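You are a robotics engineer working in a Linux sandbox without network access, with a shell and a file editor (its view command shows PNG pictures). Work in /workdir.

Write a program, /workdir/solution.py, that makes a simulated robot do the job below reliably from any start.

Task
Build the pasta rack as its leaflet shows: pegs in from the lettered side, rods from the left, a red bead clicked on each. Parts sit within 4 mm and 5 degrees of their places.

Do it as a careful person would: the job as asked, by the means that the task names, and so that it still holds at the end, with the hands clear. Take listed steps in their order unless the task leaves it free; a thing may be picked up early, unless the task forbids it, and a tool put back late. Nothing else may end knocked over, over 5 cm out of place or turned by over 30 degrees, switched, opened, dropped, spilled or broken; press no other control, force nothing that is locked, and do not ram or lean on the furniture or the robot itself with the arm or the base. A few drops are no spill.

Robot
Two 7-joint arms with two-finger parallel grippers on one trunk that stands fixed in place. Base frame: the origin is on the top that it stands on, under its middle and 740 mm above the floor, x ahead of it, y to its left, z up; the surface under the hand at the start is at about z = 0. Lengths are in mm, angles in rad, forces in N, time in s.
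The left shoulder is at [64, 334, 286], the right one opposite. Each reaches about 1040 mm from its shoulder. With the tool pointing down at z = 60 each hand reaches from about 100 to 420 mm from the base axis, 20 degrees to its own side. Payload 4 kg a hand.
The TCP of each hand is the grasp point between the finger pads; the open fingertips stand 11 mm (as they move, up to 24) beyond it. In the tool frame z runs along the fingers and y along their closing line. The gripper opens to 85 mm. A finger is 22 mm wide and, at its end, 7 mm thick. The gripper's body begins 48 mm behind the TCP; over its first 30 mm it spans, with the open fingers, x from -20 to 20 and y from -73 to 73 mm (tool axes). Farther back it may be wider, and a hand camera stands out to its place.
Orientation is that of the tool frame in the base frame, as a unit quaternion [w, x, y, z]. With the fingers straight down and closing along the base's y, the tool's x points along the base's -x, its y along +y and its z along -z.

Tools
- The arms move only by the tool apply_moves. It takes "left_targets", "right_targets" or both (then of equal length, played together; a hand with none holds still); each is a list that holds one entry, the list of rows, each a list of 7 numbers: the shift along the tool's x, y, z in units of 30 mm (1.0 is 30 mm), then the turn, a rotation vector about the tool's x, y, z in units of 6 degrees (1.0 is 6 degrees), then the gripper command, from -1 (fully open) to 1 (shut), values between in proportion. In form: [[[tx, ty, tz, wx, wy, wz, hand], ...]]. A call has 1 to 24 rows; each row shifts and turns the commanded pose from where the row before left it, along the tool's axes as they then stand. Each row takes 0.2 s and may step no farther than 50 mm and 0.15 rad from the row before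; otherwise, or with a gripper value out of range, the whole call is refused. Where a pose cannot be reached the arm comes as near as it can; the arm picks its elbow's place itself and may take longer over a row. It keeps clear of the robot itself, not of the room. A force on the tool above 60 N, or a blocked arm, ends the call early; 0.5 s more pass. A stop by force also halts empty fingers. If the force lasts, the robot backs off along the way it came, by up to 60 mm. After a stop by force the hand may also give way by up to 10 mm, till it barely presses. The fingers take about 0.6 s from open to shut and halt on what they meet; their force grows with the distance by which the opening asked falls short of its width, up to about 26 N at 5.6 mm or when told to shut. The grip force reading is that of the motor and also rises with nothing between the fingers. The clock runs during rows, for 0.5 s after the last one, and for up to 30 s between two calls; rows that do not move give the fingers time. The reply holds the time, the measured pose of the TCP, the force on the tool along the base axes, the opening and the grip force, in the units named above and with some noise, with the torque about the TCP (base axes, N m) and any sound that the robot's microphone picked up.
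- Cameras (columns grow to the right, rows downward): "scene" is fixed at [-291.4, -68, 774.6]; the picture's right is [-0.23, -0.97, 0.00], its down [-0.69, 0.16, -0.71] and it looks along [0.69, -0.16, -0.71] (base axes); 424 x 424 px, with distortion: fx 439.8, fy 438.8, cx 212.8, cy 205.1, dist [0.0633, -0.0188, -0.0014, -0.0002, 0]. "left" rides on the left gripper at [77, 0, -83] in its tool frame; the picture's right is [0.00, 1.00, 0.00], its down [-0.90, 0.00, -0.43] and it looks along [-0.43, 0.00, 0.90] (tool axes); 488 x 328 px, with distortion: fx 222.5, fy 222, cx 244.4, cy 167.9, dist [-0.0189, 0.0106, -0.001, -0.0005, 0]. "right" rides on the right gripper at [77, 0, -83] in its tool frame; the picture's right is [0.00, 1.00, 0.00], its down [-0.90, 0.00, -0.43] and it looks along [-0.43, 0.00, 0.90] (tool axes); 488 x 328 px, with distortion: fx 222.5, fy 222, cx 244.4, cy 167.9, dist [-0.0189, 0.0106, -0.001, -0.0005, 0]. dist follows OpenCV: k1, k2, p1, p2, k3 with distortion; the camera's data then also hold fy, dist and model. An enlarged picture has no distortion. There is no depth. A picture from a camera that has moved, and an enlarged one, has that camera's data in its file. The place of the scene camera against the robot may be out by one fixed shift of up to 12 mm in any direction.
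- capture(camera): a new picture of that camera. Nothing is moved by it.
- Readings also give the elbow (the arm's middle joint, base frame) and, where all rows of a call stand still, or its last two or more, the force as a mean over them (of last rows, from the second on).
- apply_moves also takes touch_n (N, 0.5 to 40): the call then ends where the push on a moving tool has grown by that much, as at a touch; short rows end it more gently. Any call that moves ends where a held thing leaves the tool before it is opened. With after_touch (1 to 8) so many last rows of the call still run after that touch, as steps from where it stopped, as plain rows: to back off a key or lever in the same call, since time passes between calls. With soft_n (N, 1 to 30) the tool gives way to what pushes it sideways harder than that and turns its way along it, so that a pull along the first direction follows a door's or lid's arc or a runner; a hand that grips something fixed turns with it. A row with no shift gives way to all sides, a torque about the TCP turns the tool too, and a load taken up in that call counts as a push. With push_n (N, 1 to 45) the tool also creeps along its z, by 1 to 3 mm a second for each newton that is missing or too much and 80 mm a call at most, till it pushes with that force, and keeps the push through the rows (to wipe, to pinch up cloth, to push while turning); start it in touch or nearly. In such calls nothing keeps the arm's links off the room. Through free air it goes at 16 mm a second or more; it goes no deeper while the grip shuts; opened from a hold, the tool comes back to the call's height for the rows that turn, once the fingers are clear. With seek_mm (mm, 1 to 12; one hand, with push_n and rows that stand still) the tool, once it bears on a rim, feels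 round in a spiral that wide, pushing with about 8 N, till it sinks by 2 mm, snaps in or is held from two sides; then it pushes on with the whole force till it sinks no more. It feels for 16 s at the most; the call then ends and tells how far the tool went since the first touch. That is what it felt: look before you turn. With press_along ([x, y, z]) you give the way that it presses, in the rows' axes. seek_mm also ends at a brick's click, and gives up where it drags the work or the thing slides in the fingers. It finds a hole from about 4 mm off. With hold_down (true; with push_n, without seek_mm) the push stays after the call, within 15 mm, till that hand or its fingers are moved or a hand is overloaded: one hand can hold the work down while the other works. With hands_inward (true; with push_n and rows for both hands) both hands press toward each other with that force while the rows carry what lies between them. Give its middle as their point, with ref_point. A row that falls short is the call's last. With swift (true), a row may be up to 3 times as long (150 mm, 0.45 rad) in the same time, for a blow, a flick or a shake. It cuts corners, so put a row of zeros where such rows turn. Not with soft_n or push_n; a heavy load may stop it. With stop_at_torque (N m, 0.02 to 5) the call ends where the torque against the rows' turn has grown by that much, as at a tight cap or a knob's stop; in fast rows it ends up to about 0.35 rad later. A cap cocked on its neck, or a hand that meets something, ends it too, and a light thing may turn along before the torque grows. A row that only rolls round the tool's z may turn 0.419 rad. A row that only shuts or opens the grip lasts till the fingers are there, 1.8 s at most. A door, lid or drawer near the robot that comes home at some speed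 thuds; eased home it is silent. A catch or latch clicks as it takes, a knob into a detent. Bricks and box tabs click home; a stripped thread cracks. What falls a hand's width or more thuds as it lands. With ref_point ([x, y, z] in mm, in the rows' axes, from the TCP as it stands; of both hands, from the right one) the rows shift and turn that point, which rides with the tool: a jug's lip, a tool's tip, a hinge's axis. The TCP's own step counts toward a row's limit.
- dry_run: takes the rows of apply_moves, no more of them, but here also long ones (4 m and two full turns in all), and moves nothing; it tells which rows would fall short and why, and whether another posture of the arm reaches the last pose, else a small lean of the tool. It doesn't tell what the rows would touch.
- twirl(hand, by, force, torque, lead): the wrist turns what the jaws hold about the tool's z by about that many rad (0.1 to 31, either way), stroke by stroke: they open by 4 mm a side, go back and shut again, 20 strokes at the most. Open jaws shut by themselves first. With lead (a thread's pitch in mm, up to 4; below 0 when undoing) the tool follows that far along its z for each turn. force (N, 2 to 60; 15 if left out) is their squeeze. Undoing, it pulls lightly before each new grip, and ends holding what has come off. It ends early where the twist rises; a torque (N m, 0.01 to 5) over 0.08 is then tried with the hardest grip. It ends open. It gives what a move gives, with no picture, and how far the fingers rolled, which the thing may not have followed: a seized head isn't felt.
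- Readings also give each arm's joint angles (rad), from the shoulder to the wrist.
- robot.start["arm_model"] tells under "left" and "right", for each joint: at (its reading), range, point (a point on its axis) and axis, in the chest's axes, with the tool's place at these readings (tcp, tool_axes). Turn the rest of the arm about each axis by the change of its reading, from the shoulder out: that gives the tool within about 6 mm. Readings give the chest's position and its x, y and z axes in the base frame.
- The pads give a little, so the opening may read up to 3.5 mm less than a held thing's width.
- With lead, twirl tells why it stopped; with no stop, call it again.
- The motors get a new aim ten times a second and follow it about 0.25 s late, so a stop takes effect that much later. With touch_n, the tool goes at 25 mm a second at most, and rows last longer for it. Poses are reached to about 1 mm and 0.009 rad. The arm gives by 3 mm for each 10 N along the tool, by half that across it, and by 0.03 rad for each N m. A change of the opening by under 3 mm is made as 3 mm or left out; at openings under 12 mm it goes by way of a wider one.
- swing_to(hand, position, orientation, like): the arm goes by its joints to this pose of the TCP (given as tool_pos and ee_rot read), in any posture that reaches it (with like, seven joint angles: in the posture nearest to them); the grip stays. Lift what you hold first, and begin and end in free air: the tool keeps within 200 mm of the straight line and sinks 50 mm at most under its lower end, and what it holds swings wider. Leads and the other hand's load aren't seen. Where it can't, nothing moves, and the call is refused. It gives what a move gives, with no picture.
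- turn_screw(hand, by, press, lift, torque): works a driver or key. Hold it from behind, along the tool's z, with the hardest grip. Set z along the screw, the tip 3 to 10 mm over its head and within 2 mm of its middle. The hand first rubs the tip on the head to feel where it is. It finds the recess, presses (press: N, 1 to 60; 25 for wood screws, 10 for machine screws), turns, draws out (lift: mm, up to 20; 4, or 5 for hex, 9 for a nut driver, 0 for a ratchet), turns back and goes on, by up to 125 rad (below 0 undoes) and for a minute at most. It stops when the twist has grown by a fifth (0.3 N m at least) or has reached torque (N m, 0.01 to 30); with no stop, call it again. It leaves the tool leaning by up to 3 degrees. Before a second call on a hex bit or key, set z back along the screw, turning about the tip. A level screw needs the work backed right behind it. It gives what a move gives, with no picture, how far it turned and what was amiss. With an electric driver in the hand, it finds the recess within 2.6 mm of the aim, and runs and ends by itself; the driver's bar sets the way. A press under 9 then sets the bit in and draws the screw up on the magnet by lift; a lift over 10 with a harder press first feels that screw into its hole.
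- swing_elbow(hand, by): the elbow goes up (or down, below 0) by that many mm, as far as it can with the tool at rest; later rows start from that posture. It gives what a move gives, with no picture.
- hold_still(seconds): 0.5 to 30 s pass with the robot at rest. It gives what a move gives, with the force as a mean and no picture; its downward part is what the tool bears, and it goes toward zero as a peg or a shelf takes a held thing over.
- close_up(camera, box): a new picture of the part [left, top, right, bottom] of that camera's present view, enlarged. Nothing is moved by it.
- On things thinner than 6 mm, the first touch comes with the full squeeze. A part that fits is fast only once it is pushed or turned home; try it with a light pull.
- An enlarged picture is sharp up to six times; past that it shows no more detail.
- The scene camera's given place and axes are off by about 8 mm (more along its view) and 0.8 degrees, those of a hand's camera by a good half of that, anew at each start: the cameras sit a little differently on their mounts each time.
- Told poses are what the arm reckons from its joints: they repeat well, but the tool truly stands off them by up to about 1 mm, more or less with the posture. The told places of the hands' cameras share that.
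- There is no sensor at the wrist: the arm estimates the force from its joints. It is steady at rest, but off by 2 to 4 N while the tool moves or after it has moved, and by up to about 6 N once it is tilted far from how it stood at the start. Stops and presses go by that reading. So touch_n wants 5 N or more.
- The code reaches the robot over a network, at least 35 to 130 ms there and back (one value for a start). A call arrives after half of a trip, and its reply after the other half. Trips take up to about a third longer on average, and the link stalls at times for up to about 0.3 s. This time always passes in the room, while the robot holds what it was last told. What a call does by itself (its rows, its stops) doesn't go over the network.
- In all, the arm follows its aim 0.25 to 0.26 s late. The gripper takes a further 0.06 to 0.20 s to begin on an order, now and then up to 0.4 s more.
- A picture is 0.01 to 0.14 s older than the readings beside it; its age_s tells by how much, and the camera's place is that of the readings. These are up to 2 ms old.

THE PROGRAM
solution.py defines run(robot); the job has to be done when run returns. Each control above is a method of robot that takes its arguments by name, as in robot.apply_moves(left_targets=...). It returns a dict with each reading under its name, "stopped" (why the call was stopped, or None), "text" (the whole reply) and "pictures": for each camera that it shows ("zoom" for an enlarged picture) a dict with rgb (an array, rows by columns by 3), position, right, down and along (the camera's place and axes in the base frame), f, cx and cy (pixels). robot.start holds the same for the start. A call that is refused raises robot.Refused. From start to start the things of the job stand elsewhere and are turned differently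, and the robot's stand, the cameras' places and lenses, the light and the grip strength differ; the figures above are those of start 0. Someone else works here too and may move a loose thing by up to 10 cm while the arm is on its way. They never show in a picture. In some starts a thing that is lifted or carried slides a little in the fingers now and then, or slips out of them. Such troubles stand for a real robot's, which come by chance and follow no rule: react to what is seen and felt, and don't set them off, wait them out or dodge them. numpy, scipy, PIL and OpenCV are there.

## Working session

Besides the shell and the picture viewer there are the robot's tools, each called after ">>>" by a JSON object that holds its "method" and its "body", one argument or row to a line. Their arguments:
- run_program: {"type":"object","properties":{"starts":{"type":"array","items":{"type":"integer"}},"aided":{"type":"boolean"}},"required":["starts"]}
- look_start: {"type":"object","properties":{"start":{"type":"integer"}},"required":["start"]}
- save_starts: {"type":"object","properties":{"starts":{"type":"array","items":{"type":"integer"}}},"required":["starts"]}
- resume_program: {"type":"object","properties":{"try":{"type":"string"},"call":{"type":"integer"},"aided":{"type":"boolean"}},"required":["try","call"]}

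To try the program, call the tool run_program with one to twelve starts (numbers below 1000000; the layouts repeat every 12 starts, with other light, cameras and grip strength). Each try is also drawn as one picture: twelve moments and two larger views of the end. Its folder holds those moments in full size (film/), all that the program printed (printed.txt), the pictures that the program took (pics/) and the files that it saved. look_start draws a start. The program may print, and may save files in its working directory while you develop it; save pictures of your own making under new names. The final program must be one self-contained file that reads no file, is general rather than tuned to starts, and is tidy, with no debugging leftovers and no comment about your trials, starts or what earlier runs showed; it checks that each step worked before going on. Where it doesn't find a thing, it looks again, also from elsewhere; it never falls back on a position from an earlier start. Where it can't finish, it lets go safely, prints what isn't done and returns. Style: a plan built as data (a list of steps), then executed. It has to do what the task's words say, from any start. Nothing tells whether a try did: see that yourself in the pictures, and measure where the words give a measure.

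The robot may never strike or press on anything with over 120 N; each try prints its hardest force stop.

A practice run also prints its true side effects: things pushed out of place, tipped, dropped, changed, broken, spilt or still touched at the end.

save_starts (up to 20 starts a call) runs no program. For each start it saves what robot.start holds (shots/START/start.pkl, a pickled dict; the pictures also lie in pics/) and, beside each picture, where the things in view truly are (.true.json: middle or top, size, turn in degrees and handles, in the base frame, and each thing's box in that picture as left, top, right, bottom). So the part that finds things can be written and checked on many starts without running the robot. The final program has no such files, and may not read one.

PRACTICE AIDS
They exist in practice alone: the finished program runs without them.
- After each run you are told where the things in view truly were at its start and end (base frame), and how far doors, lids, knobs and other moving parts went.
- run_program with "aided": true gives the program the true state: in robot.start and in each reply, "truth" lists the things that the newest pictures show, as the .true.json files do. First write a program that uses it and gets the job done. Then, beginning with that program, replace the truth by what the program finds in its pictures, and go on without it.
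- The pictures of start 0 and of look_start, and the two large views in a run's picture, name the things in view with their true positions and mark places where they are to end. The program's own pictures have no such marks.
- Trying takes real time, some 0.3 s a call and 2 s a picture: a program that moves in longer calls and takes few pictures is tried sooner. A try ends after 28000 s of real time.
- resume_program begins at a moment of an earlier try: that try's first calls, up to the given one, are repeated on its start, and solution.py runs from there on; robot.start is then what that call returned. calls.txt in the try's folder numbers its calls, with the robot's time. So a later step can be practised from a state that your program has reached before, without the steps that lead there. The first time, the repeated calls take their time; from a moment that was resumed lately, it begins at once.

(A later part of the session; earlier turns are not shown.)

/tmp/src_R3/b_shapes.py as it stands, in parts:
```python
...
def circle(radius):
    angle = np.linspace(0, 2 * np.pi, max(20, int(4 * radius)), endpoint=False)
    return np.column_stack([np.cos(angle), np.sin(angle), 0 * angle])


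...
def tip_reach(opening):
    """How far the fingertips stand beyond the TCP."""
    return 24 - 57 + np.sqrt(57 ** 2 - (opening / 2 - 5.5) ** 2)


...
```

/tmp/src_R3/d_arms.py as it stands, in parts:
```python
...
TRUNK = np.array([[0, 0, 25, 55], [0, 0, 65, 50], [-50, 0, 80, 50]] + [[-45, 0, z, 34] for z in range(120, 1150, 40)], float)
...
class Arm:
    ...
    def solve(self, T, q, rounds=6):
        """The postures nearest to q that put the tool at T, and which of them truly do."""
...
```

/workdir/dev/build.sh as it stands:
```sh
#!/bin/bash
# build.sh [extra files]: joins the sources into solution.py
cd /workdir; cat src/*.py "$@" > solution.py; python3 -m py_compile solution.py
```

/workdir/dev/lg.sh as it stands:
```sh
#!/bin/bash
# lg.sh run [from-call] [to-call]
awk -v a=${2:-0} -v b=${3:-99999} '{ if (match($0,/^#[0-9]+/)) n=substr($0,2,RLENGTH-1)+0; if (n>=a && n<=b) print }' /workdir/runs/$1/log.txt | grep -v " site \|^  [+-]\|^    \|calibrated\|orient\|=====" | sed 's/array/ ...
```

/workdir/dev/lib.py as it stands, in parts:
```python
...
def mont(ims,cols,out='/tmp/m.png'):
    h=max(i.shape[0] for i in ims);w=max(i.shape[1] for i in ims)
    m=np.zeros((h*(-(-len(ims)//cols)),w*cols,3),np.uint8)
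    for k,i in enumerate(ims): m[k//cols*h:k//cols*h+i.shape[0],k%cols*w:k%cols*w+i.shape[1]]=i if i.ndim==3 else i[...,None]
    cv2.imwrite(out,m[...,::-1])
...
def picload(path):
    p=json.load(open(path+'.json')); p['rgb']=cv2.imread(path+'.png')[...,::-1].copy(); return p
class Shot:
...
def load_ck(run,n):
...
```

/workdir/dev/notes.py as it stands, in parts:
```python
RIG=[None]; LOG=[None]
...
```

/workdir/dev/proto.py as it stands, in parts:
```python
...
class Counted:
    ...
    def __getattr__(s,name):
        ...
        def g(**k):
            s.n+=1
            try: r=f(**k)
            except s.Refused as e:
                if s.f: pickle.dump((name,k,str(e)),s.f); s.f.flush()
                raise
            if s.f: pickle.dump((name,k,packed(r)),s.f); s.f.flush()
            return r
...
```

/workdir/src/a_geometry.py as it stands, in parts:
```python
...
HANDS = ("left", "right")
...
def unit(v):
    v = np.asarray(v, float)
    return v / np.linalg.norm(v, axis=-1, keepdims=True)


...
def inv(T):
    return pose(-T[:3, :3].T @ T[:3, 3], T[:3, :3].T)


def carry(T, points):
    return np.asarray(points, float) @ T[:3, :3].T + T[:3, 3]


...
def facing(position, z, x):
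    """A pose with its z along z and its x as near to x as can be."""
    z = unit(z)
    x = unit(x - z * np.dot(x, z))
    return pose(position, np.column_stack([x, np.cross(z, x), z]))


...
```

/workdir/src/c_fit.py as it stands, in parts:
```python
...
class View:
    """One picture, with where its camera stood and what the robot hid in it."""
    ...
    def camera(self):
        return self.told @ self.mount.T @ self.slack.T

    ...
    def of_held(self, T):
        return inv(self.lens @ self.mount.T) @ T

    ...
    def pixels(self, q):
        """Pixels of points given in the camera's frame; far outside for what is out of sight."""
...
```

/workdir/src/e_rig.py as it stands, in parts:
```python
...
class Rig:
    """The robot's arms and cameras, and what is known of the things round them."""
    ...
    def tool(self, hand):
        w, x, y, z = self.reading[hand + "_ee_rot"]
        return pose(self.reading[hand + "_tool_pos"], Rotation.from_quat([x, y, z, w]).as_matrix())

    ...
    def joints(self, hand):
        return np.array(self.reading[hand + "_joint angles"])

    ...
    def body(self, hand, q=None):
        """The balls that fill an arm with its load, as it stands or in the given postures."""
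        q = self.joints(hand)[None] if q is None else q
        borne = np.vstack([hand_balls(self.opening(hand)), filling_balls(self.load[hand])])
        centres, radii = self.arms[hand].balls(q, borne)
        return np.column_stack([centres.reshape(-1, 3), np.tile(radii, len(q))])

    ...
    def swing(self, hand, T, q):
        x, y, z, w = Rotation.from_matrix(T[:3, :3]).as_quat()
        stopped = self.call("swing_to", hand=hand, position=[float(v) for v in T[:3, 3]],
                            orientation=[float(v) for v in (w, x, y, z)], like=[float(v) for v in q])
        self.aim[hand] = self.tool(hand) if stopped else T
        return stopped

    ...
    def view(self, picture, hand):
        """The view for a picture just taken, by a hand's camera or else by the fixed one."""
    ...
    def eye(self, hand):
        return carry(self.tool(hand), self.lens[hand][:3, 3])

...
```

```bash
cd /workdir && python3 - <<'EOF'
import cv2,glob,numpy as np,pickle
fs=['runs/035_start7/film/05_399s.png','runs/035_start7/film/04_277s.png','runs/035_start7/film/06_612s.png']+glob.glob('runs/035_start7/ov_176*')
ims=[cv2.imread(f) for f in fs]; print([i.shape for i in ims])
ims=[cv2.resize(i,(600,600)) for i in ims]
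cv2.imwrite('/tmp/m.png',np.vstack([np.hstack(ims[i:i+2]) for i in range(0,len(ims),2)]))
for s in sorted(glob.glob('shots/*/start.pkl'))[:14]:
    st=pickle.load(open(s,'rb')); print(s,np.round(st['pictures']['scene']['position']),st['left_elbow'],st['right_elbow'])
EOF
```

```text
[(400, 640, 3), (400, 640, 3), (400, 640, 3), (654, 976, 3)]
shots/0/start.pkl [-291.  -68.  775.] [240.0, 152.1, 621.9] [201.0, -417.0, 671.9]
shots/1/start.pkl [-139.  -17. 1435.] [194.0, 464.9, 660.9] [197.8, -340.0, 683.0]
shots/10/start.pkl [-349. -484.  784.] [228.0, 221.2, 656.0] [191.0, -566.9, 607.9]
shots/11/start.pkl [ -32.  211. 1091.] [88.0, 339.0, 706.1] [239.2, -147.1, 619.9]
shots/12/start.pkl [ 142. -666. 1413.] [235.9, 148.0, 622.1] [159.1, -290.1, 693.0]
shots/13/start.pkl [ -43.  106. 1141.] [202.1, 447.9, 664.0] [215.0, -338.0, 677.1]
shots/14/start.pkl [-267.  -45. 1514.] [304.9, 177.2, 592.1] [235.8, -399.0, 661.9]
shots/15/start.pkl [ -18.   76. 1108.] [268.1, 433.0, 637.0] [202.0, -346.1, 682.0]
shots/16/start.pkl [  24. -134. 1109.] [211.1, 437.1, 663.9] [181.1, -357.2, 688.0]
shots/17/start.pkl [ -38. 1099.  753.] [213.0, 256.0, 671.1] [242.1, -148.0, 619.1]
shots/18/start.pkl [-107.   61. 1112.] [303.0, 223.1, 611.9] [262.1, -256.0, 648.0]
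shots/19/start.pkl [-549. 1051. 1014.] [173.9, 412.0, 682.9] [180.1, -196.1, 666.0]
shots/2/start.pkl [-279.  852. 1160.] [174.1, 207.0, 672.1] [165.0, -292.1, 691.0]
shots/20/start.pkl [-129. -260.  901.] [171.0, 466.9, 668.0] [170.0, -230.0, 679.1]
```

View /tmp/m.png

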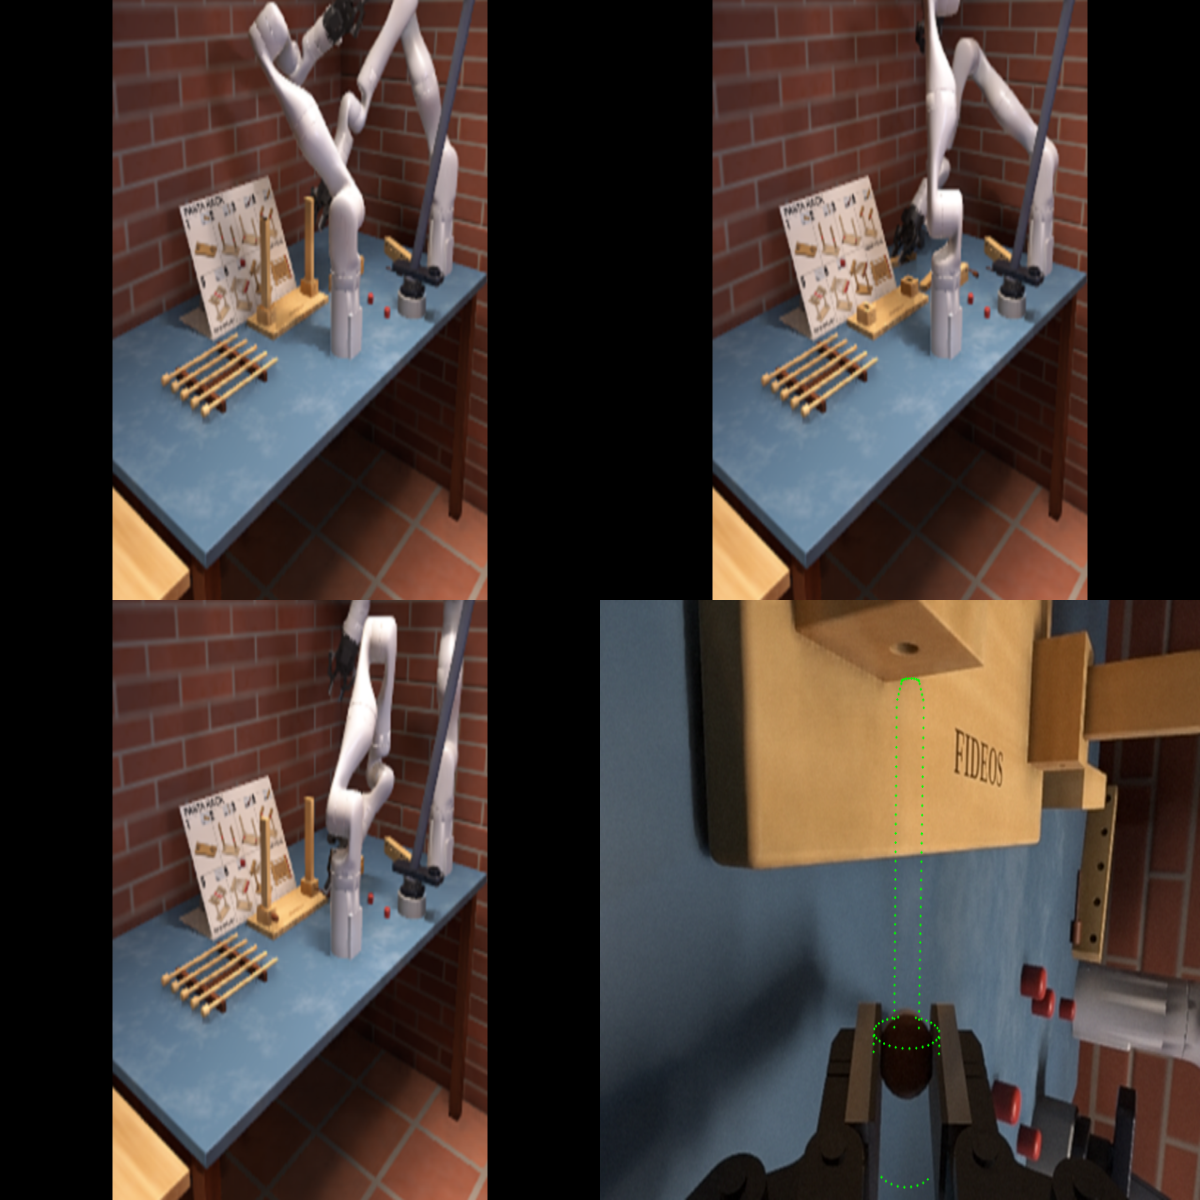

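```bash
cd /workdir && cat > /tmp/t4.py <<'EOF'
exec(open('/workdir/dev/lib.py').read())
ims=[]
for s in (2,17,19,7,10,12):
    rig=Rig(Shot(s)); v=rig.view(rig.robot.start['pictures']['scene'],'scene')
    im=cv2.resize(v.rgb,None,fx=2,fy=2,interpolation=cv2.INTER_CUBIC)
    for b in TRUNK:
        p=carry(inv(v.camera),b[:3]); 
        if p[2]>50:
            u=v.pixels(p)
            if u[0]>-1e3: cv2.circle(im,tuple(int(a) for a in u*2),int(b[3]*v.f[0]/p[2]*2),(0,255,0),1)
    ims.append(cv2.resize(im,None,fx=640/im.shape[1],fy=640/im.shape[1])); print(s,v.camera[:3,3],im.shape)
mont(ims,3)
EOF
python3 /tmp/t4.py
```

```text
2 [-279.2  851.5 1160.2] (848, 848, 3)
17 [ -37.9 1099.1  753. ] (848, 848, 3)
19 [-548.6 1051.4 1014. ] (848, 848, 3)
7 [-844.7 1586.4  691.9] (848, 848, 3)
10 [-348.7 -484.5  783.6] (848, 848, 3)
12 [ 142.5 -666.  1413.4] (848, 848, 3)
```

View /tmp/m.png

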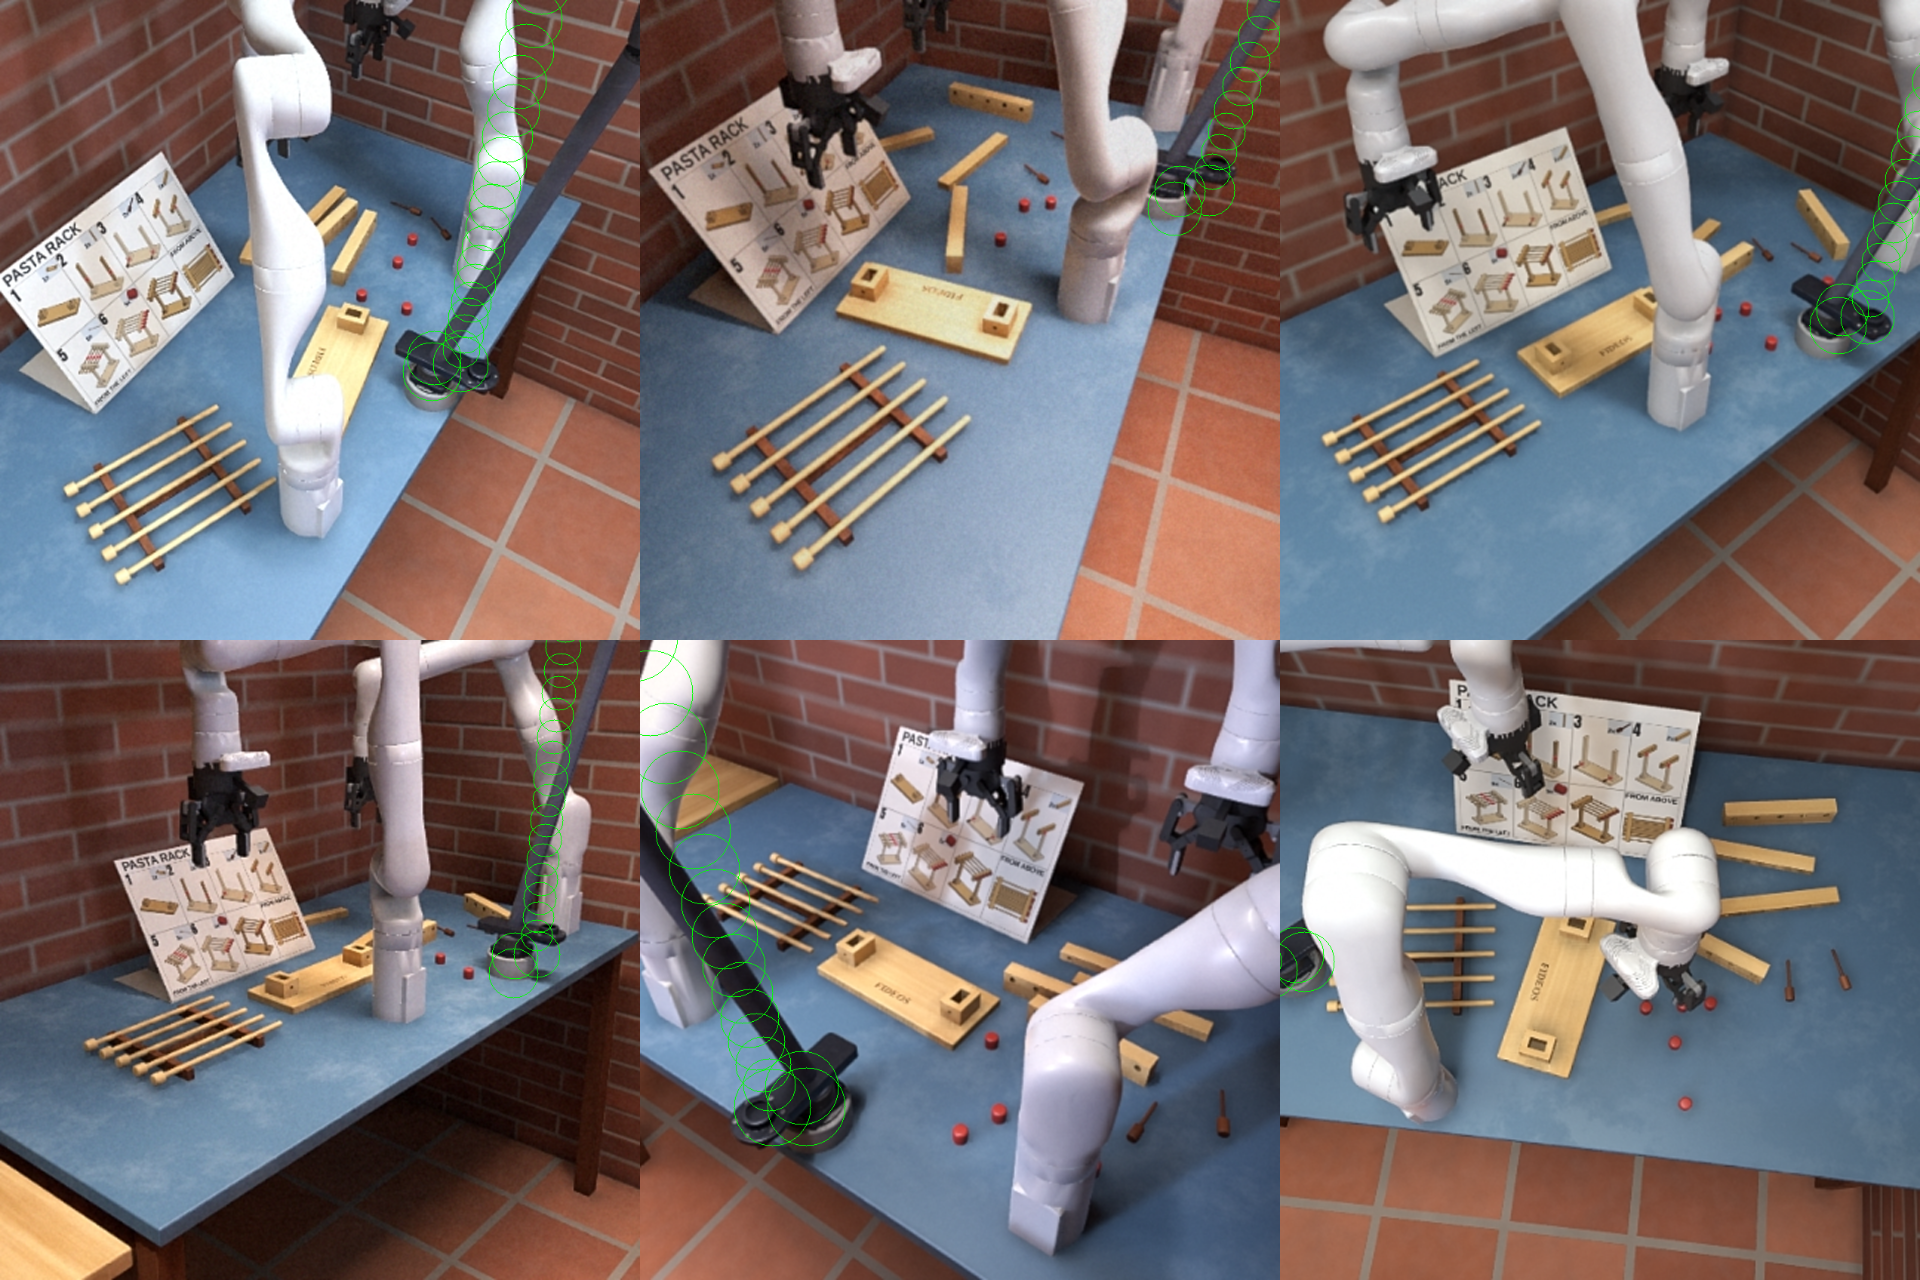

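```bash
cd /workdir && cat > /tmp/t4.py <<'EOF'
exec(open('/workdir/dev/lib.py').read())
from scipy.optimize import least_squares
def ray(v,u):
    r=least_squares(lambda p:v.pixels(np.r_[p,1.])-u,[0,0]).x; return unit(v.camera[:3,:3]@np.r_[r,1])
V={s:Rig(Shot(s)).view(Shot(s).start['pictures']['scene'],'scene') for s in (2,17,19,7,10,12)}
L={2:[(460,325),(628,62)],7:[(523,275),(605,5)],10:[(150,410),(10,205)],17:[(552,160),(630,10)],19:[(562,300),(635,185)]}
A=[];B=[]
for s,(a,b) in L.items():
    v=V[s]; n=unit(np.cross(ray(v,np.array(a)*424/640),ray(v,np.array(b)*424/640))); A.append(n);B.append(n@v.camera[:3,3])
A=np.array(A);B=np.array(B)
for z in (100,300,600,900):
    r=np.linalg.lstsq(A[:,:2],B-A[:,2]*z,rcond=None); print(z,r[0],A[:,:2]@r[0]+A[:,2]*z-B)
def tri(d):
    M=np.zeros((3,3));c=np.zeros(3)
    for s,u in d.items():
        r=ray(V[s],np.array(u)*424/640); P=np.eye(3)-np.outer(r,r); M+=P;c+=P@V[s].camera[:3,3]
    return np.linalg.solve(M,c)
print('front of bracket',tri({2:(403,345),10:(207,403),19:(516,282)}),'back',tri({2:(497,384),10:(100,495),19:(610,330)}))
ims=[]
for s,(x0,y0) in {2:(360,270),10:(60,360),19:(470,230),7:(450,230)}.items():
    ims.append(cv2.resize(V[s].rgb[int(y0*424/640):,int(x0*424/640):][:110,:110],None,fx=4,fy=4,interpolation=cv2.INTER_CUBIC))
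mont([(255*(i/255.)**.6).astype(np.uint8) for i in ims],4)
EOF
python3 /tmp/t4.py
```

```text
100 [-0.68 -3.2 ] [-14.41   3.81  -6.28   1.85   3.32]
300 [-44.8   -3.94] [-18.09   4.73  -1.69  13.07  -1.12]
600 [-110.98   -5.05] [-23.62   6.11   5.19  29.91  -7.79]
900 [-177.17   -6.16] [-29.14   7.49  12.08  46.75 -14.46]
front of bracket [85.18  3.56 68.71] back [-106.61    4.48   81.71]
```

View /tmp/m.png

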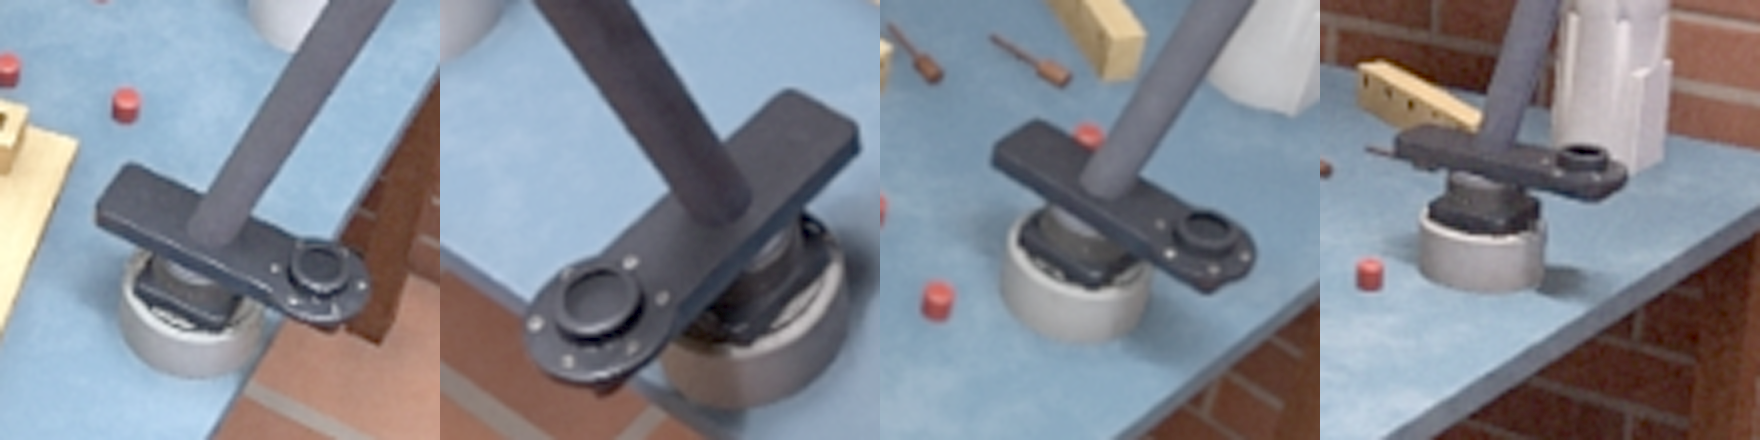

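```bash
cd /workdir && cat > dev/x20.py <<'EOF'


def run(robot):
    now=robot.start; robot=Counted(robot); robot.start=pickle.load(open('/workdir/runs/035_start7/start.pkl','rb'))
    rig=Rig(robot); rig.reading=now; RIG[0]=rig; hand='left'; arm=rig.arms[hand]
    rig.aim={h:rig.tool(h) for h in HANDS}; rig.asked['left']=0
    q0=rig.joints(hand); goal=np.array([-0.23,0.83,-1.36,1.58,-1.25,1.73,0.21]); print(q0,rig.joints('right'))
    rb=rig.body('right')
    def gap(q):
        b=rig.body(hand,q[None]); d=np.linalg.norm(b[:,None,:3]-rb[:,:3],axis=-1)-b[:,None,3]-rb[:,3]; return d.min().round(),np.unravel_index(d.argmin(),d.shape)
    qs=np.linspace(q0,goal,9)[1:]
    rows=rig.rows(hand,list(arm.tool(qs)),1000,1)
    r=robot.dry_run(left_targets=[[x for x,_ in rows]]); print([l for l in r['text'].splitlines() if not l.startswith(('left_','right_','chest','clock'))])
    for q in qs:
        t=rig.reading['clock']
        try: rig.swing(hand,arm.tool(q[None])[0],q); print('ok',q,rig.joints(hand)-q,gap(q),round(rig.reading['clock']-t,1),[l for l in rig.reading['text'].splitlines() if not l.startswith(('left_','right_','chest','clock'))])
        except robot.Refused as e: print('refused',q,gap(q),e)
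        if np.abs(rig.joints(hand)-q).max()>1.5: break
EOF
sed -i 's/            s.n+=1\n//' dev/proto.py; python3 - <<'EOF'
s=open('/workdir/dev/proto.py').read()
s=s.replace("""            s.n+=1
            try: r=f(**k)""","""            try: r=f(**k); s.n+=1""")
open('/workdir/dev/proto.py','w').write(s)
EOF
dev/build.sh dev/proto.py dev/notes.py dev/x20.py
```

```text
(no output)
```

>>> {"method": "resume_program", "body": {
  "try": "035_start7",
  "call": 163
}}

```text
start 7: the program ran to its end; ended at 385 s after 9 calls; force stops 0; side effects: pr peg0 is still touched; picture: runs/036_start7/film.png
truly, at the start (base frame, mm): rack foot middle [258.0, 317.0, 27.0], turned -92.0 degrees; rack post middle [555.0, 18.0, 9.0], turned 79.0 degrees; cross bar middle [251.0, 22.0, 22.0], turned 3.0 degrees; locking peg middle [257.0, -132.0, 8.0], turned -110.0 degrees; rack post middle [359.0, -11.0, 9.0], turned 103.0 degrees; cross bar middle [223.0, -289.0, 22.0], turned 60.0 degrees; locking peg middle [190.0, -196.0, 8.0], turned -92.0 degrees; drying rod middle [172.0, 680.0, 19.0], turned -1.0 degrees; drying rod middle [217.0, 679.0, 19.0], turned -1.0 degrees; drying rod middle [263.0, 678.0, 19.0], turned -1.0 degrees; drying rod middle [309.0, 677.0, 19.0], turned -1.0 degrees; drying rod middle [355.0, 676.0, 19.0], turned -1.0 degrees; end bead middle [51.0, 85.0, 11.0], turned -31.0 degrees; end bead middle [146.0, 48.0, 11.0], turned -134.0 degrees; rod rest middle [264.0, 680.0, 10.0], turned -91.0 degrees; leaflet middle [516.0, 365.0, 133.0], turned -91.0 degrees
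truly, at the end (base frame, mm): rack foot middle [330.0, 301.0, 27.0], turned -90.0 degrees; rack post middle [331.0, 416.0, 135.0], turned 90.0 degrees; cross bar middle [301.0, -17.0, 22.0], turned 2.0 degrees; locking peg middle [190.0, 12.0, 698.0], turned 23.0 degrees; rack post middle [329.0, 186.0, 135.0], turned 90.0 degrees; cross bar middle [223.0, -289.0, 22.0], turned 60.0 degrees; locking peg middle [190.0, -196.0, 8.0], turned -92.0 degrees; drying rod middle [172.0, 680.0, 19.0], turned -1.0 degrees; drying rod middle [217.0, 679.0, 19.0], turned -1.0 degrees; drying rod middle [263.0, 678.0, 19.0], turned -1.0 degrees; drying rod middle [309.0, 677.0, 19.0], turned -1.0 degrees; drying rod middle [355.0, 676.0, 19.0], turned -1.0 degrees; end bead middle [121.0, 186.0, 11.0], turned -178.0 degrees; end bead middle [51.0, 85.0, 11.0], turned -31.0 degrees; end bead middle [146.0, 48.0, 11.0], turned -134.0 degrees; leaflet middle [516.0, 365.0, 133.0], turned -91.0 degrees
[-0.26  0.53 -1.32  1.83 -0.77  1.4   0.5 ] [ 0.68  0.45 -0.11  2.05 -1.44  0.47  2.09]
['every row is in reach']
ok [-0.25  0.56 -1.33  1.8  -0.83  1.44  0.47] [-0. -0. -0. -0.  0. -0. -0.] (np.float64(38.0), (np.int64(59), np.int64(11))) 1.4 []
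ok [-0.25  0.6  -1.33  1.77 -0.89  1.48  0.43] [ 0.    0.01 -0.   -0.    0.   -0.   -0.  ] (np.float64(40.0), (np.int64(59), np.int64(11))) 0.9 []
ok [-0.25  0.64 -1.34  1.74 -0.95  1.52  0.39] [ 0.   -0.01  0.01 -0.01 -0.    0.01  0.  ] (np.float64(39.0), (np.int64(63), np.int64(9))) 1.0 []
ok [-0.24  0.68 -1.34  1.71 -1.01  1.56  0.36] [-0.   -0.01  0.   -0.    0.    0.01 -0.  ] (np.float64(43.0), (np.int64(63), np.int64(9))) 1.0 []
ok [-0.24  0.72 -1.35  1.67 -1.07  1.61  0.32] [-0.  0. -0.  0.  0. -0. -0.] (np.float64(53.0), (np.int64(63), np.int64(9))) 1.0 []
ok [-0.24  0.75 -1.35  1.64 -1.13  1.65  0.28] [ 0.   -0.    0.01 -0.01 -0.    0.01 -0.  ] (np.float64(67.0), (np.int64(63), np.int64(9))) 1.0 []
ok [-0.23  0.79 -1.36  1.61 -1.19  1.69  0.25] [ 0.    0.   -0.   -0.01  0.   -0.   -0.01] (np.float64(81.0), (np.int64(59), np.int64(10))) 0.9 []
ok [-0.23  0.83 -1.36  1.58 -1.25  1.73  0.21] [ 0. -0.  0.  0. -0.  0. -0.] (np.float64(97.0), (np.int64(59), np.int64(10))) 1.0 []
```

```bash
cd /workdir && cat > /tmp/t5.py <<'EOF'
exec(open('/workdir/dev/lib.py').read())
def links(opening):
    tip,pad=tip_reach(opening),opening/2
    outer,knuckle=(53.5+0.11*opening,-64-0.22*opening),(pad+26,tip-52)
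    L=[((pad+4,tip),(pad+4,tip-38),22,8),((pad+10,tip-9),(pad+10,tip-50),15,8),((pad+8,tip-48),(pad+31,tip-53),15,13),
       (knuckle,outer,26,12),((13,-78),(pad+8,tip-39),39,13),((0,-100),(0,-48),44,60)]
    out=[]
    for (a,b,w,t),side in itertools.product(L,(1,-1)):
        a,b=(np.array([0,side*p[0],p[1]]) for p in (a,b))
        out.append((facing((a+b)/2,b-a,X),np.array([w,t,np.linalg.norm(b-a)])/2))
    return out
b=load_ck('035_start7',663); rig=b.rig
import re
calls={}
ims=[]
for f,hand,op in [l.split(',') for l in sys.argv[1:]]:
    p=picload(f); v=View(p,rig.mounts[hand],hand,rig.lens[hand],float(op)); sc=960/v.width
    im=cv2.resize((255*(v.rgb/255.)**.5).astype(np.uint8),None,fx=sc,fy=sc,interpolation=cv2.INTER_CUBIC)
    for k,(T,h) in enumerate(links(float(op))):
        if k%2: continue
        pts=carry(v.of_held(T),h*np.array(list(itertools.product((-1,1),repeat=3)))); pts[:,2]=np.maximum(pts[:,2],20); v.dist=None
        u=pts[:,:2]/pts[:,2:]*v.f+v.centre
        cv2.polylines(im,[cv2.convexHull(((u+.5)*sc).astype(np.int32))],True,[(0,255,0),(255,0,0),(255,255,0),(255,0,255),(0,255,255),(255,255,255)][k//2],1)
    ims.append(im)
mont(ims,2)
EOF
python3 - <<'EOF'
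import glob,json
for f in sorted(glob.glob('/workdir/runs/035_start7/pics/*.json'),key=lambda f:int(f.split('/')[-1].split('_')[0])):
    j=json.load(open(f)); 
    if j['f']<330: print(f.split('/')[-1][:-5],round(j['f']),end='; ')
EOF
dev/lg.sh 035_start7 | grep STEP | cut -c1-30 | tr '\n' ' '
```

```text
000_left 222; 000_right 222; 004_right 222; 008_left 222; 012_left 222; 016_right 222; 019_left 222; 023_left 222; 027_right 222; 032_left 222; 036_left 222; 042_left 222; 053_zoom 321; 058_zoom 321; 062_zoom 322; 067_zoom 260; 114_zoom 271; 135_zoom 280; 149_zoom 310; 161_zoom 273; 172_zoom 311; 224_right 222; 227_right 222; 239_zoom 311; 240_zoom 278; 241_zoom 279; 247_right 222; 250_right 222; 252_zoom 278; 253_zoom 278; 257_right 222; 260_right 222; 262_zoom 278; 263_zoom 278; 267_right 222; 270_right 222; 273_zoom 278; 274_zoom 278; 296_zoom 284; 298_zoom 270; 302_zoom 257; 304_left 222; 326_zoom 288; 328_zoom 272; 336_zoom 281; 338_zoom 245; 346_zoom 287; 352_left 222; 360_left 222; 368_left 222; 376_zoom 288; 383_left 222; 390_left 222; 397_left 222; 403_zoom 273; 449_zoom 315; 451_zoom 308; 461_left 222; 479_zoom 307; 481_zoom 286; 499_zoom 272; 504_zoom 268; 506_zoom 265; 516_left 222; 530_zoom 319; 533_zoom 289; 535_zoom 259; 537_zoom 252; 553_zoom 255; 559_left 222; 561_left 222; 567_zoom 317; 572_left 222; 582_zoom 314; 588_zoom 309; 590_zoom 299; 592_zoom 289; 594_zoom 282; 611_zoom 267; 614_zoom 266; 616_zoom 266; 621_zoom 315; 626_left 222; 649_zoom 316; 666_zoom 319; 668_zoom 308; 789_zoom 279; 818_zoom 303; 827_zoom 278; 830_zoom 265; 863_zoom 316; 874_zoom 268; 876_zoom 276; 962_zoom 329; 975_zoom 275; 1015_zoom 286; 1042_zoom 312; 1051_zoom 316; 1067_zoom 318; 1085_zoom 312; 1090_zoom 256; 1091_zoom 280; 1095_zoom 261; 1096_zoom 274; #0 STEP look at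 the table surv #81 STEP foot stand 201.2 #98 STEP left post sink 258.8 #124 STEP right post sink 306. #145 STEP left peg thread 340. #208 STEP left peg thread 487. #219 STEP left peg thread 498. #229 STEP left peg thread 508. #239 STEP left peg thread 518. #271 STEP right peg thread 573 #303 STEP left cross bar sink  #329 STEP right cross bar sink #357 STEP rod 1 thread 700.9 #391 STEP rod 1 feed 754.9 #414 STEP rod 2 thread 785.2 #445 STEP rod 2 feed 830.3 #467 STEP rod 3 thread 859.7 #499 STEP rod 3 feed 904.7 #521 STEP rod 4 thread 934.0 #555 STEP rod 4 feed 982.2 #574 STEP rod 5 thread 1009.7 #606 STEP rod 5 feed 1052.6 #626 STEP bead 1 click 1080.4 #663 STEP bead 2 click 1136.9 #752 STEP bead 2 click 1281.8 #792 STEP bead 3 click 1338.3 #835 STEP bead 4 click 1409.8 #933 STEP bead 4 click 1555.8 #971 STEP bead 5 click 1619.8 #1009 STEP last look check 166 
```

```bash
cd /workdir && P=runs/035_start7/pics; python3 /tmp/t5.py $P/012_left,left,85 $P/360_left,left,28 $P/516_left,left,22 $P/504_zoom,left,10
```

```text
(no output)
```

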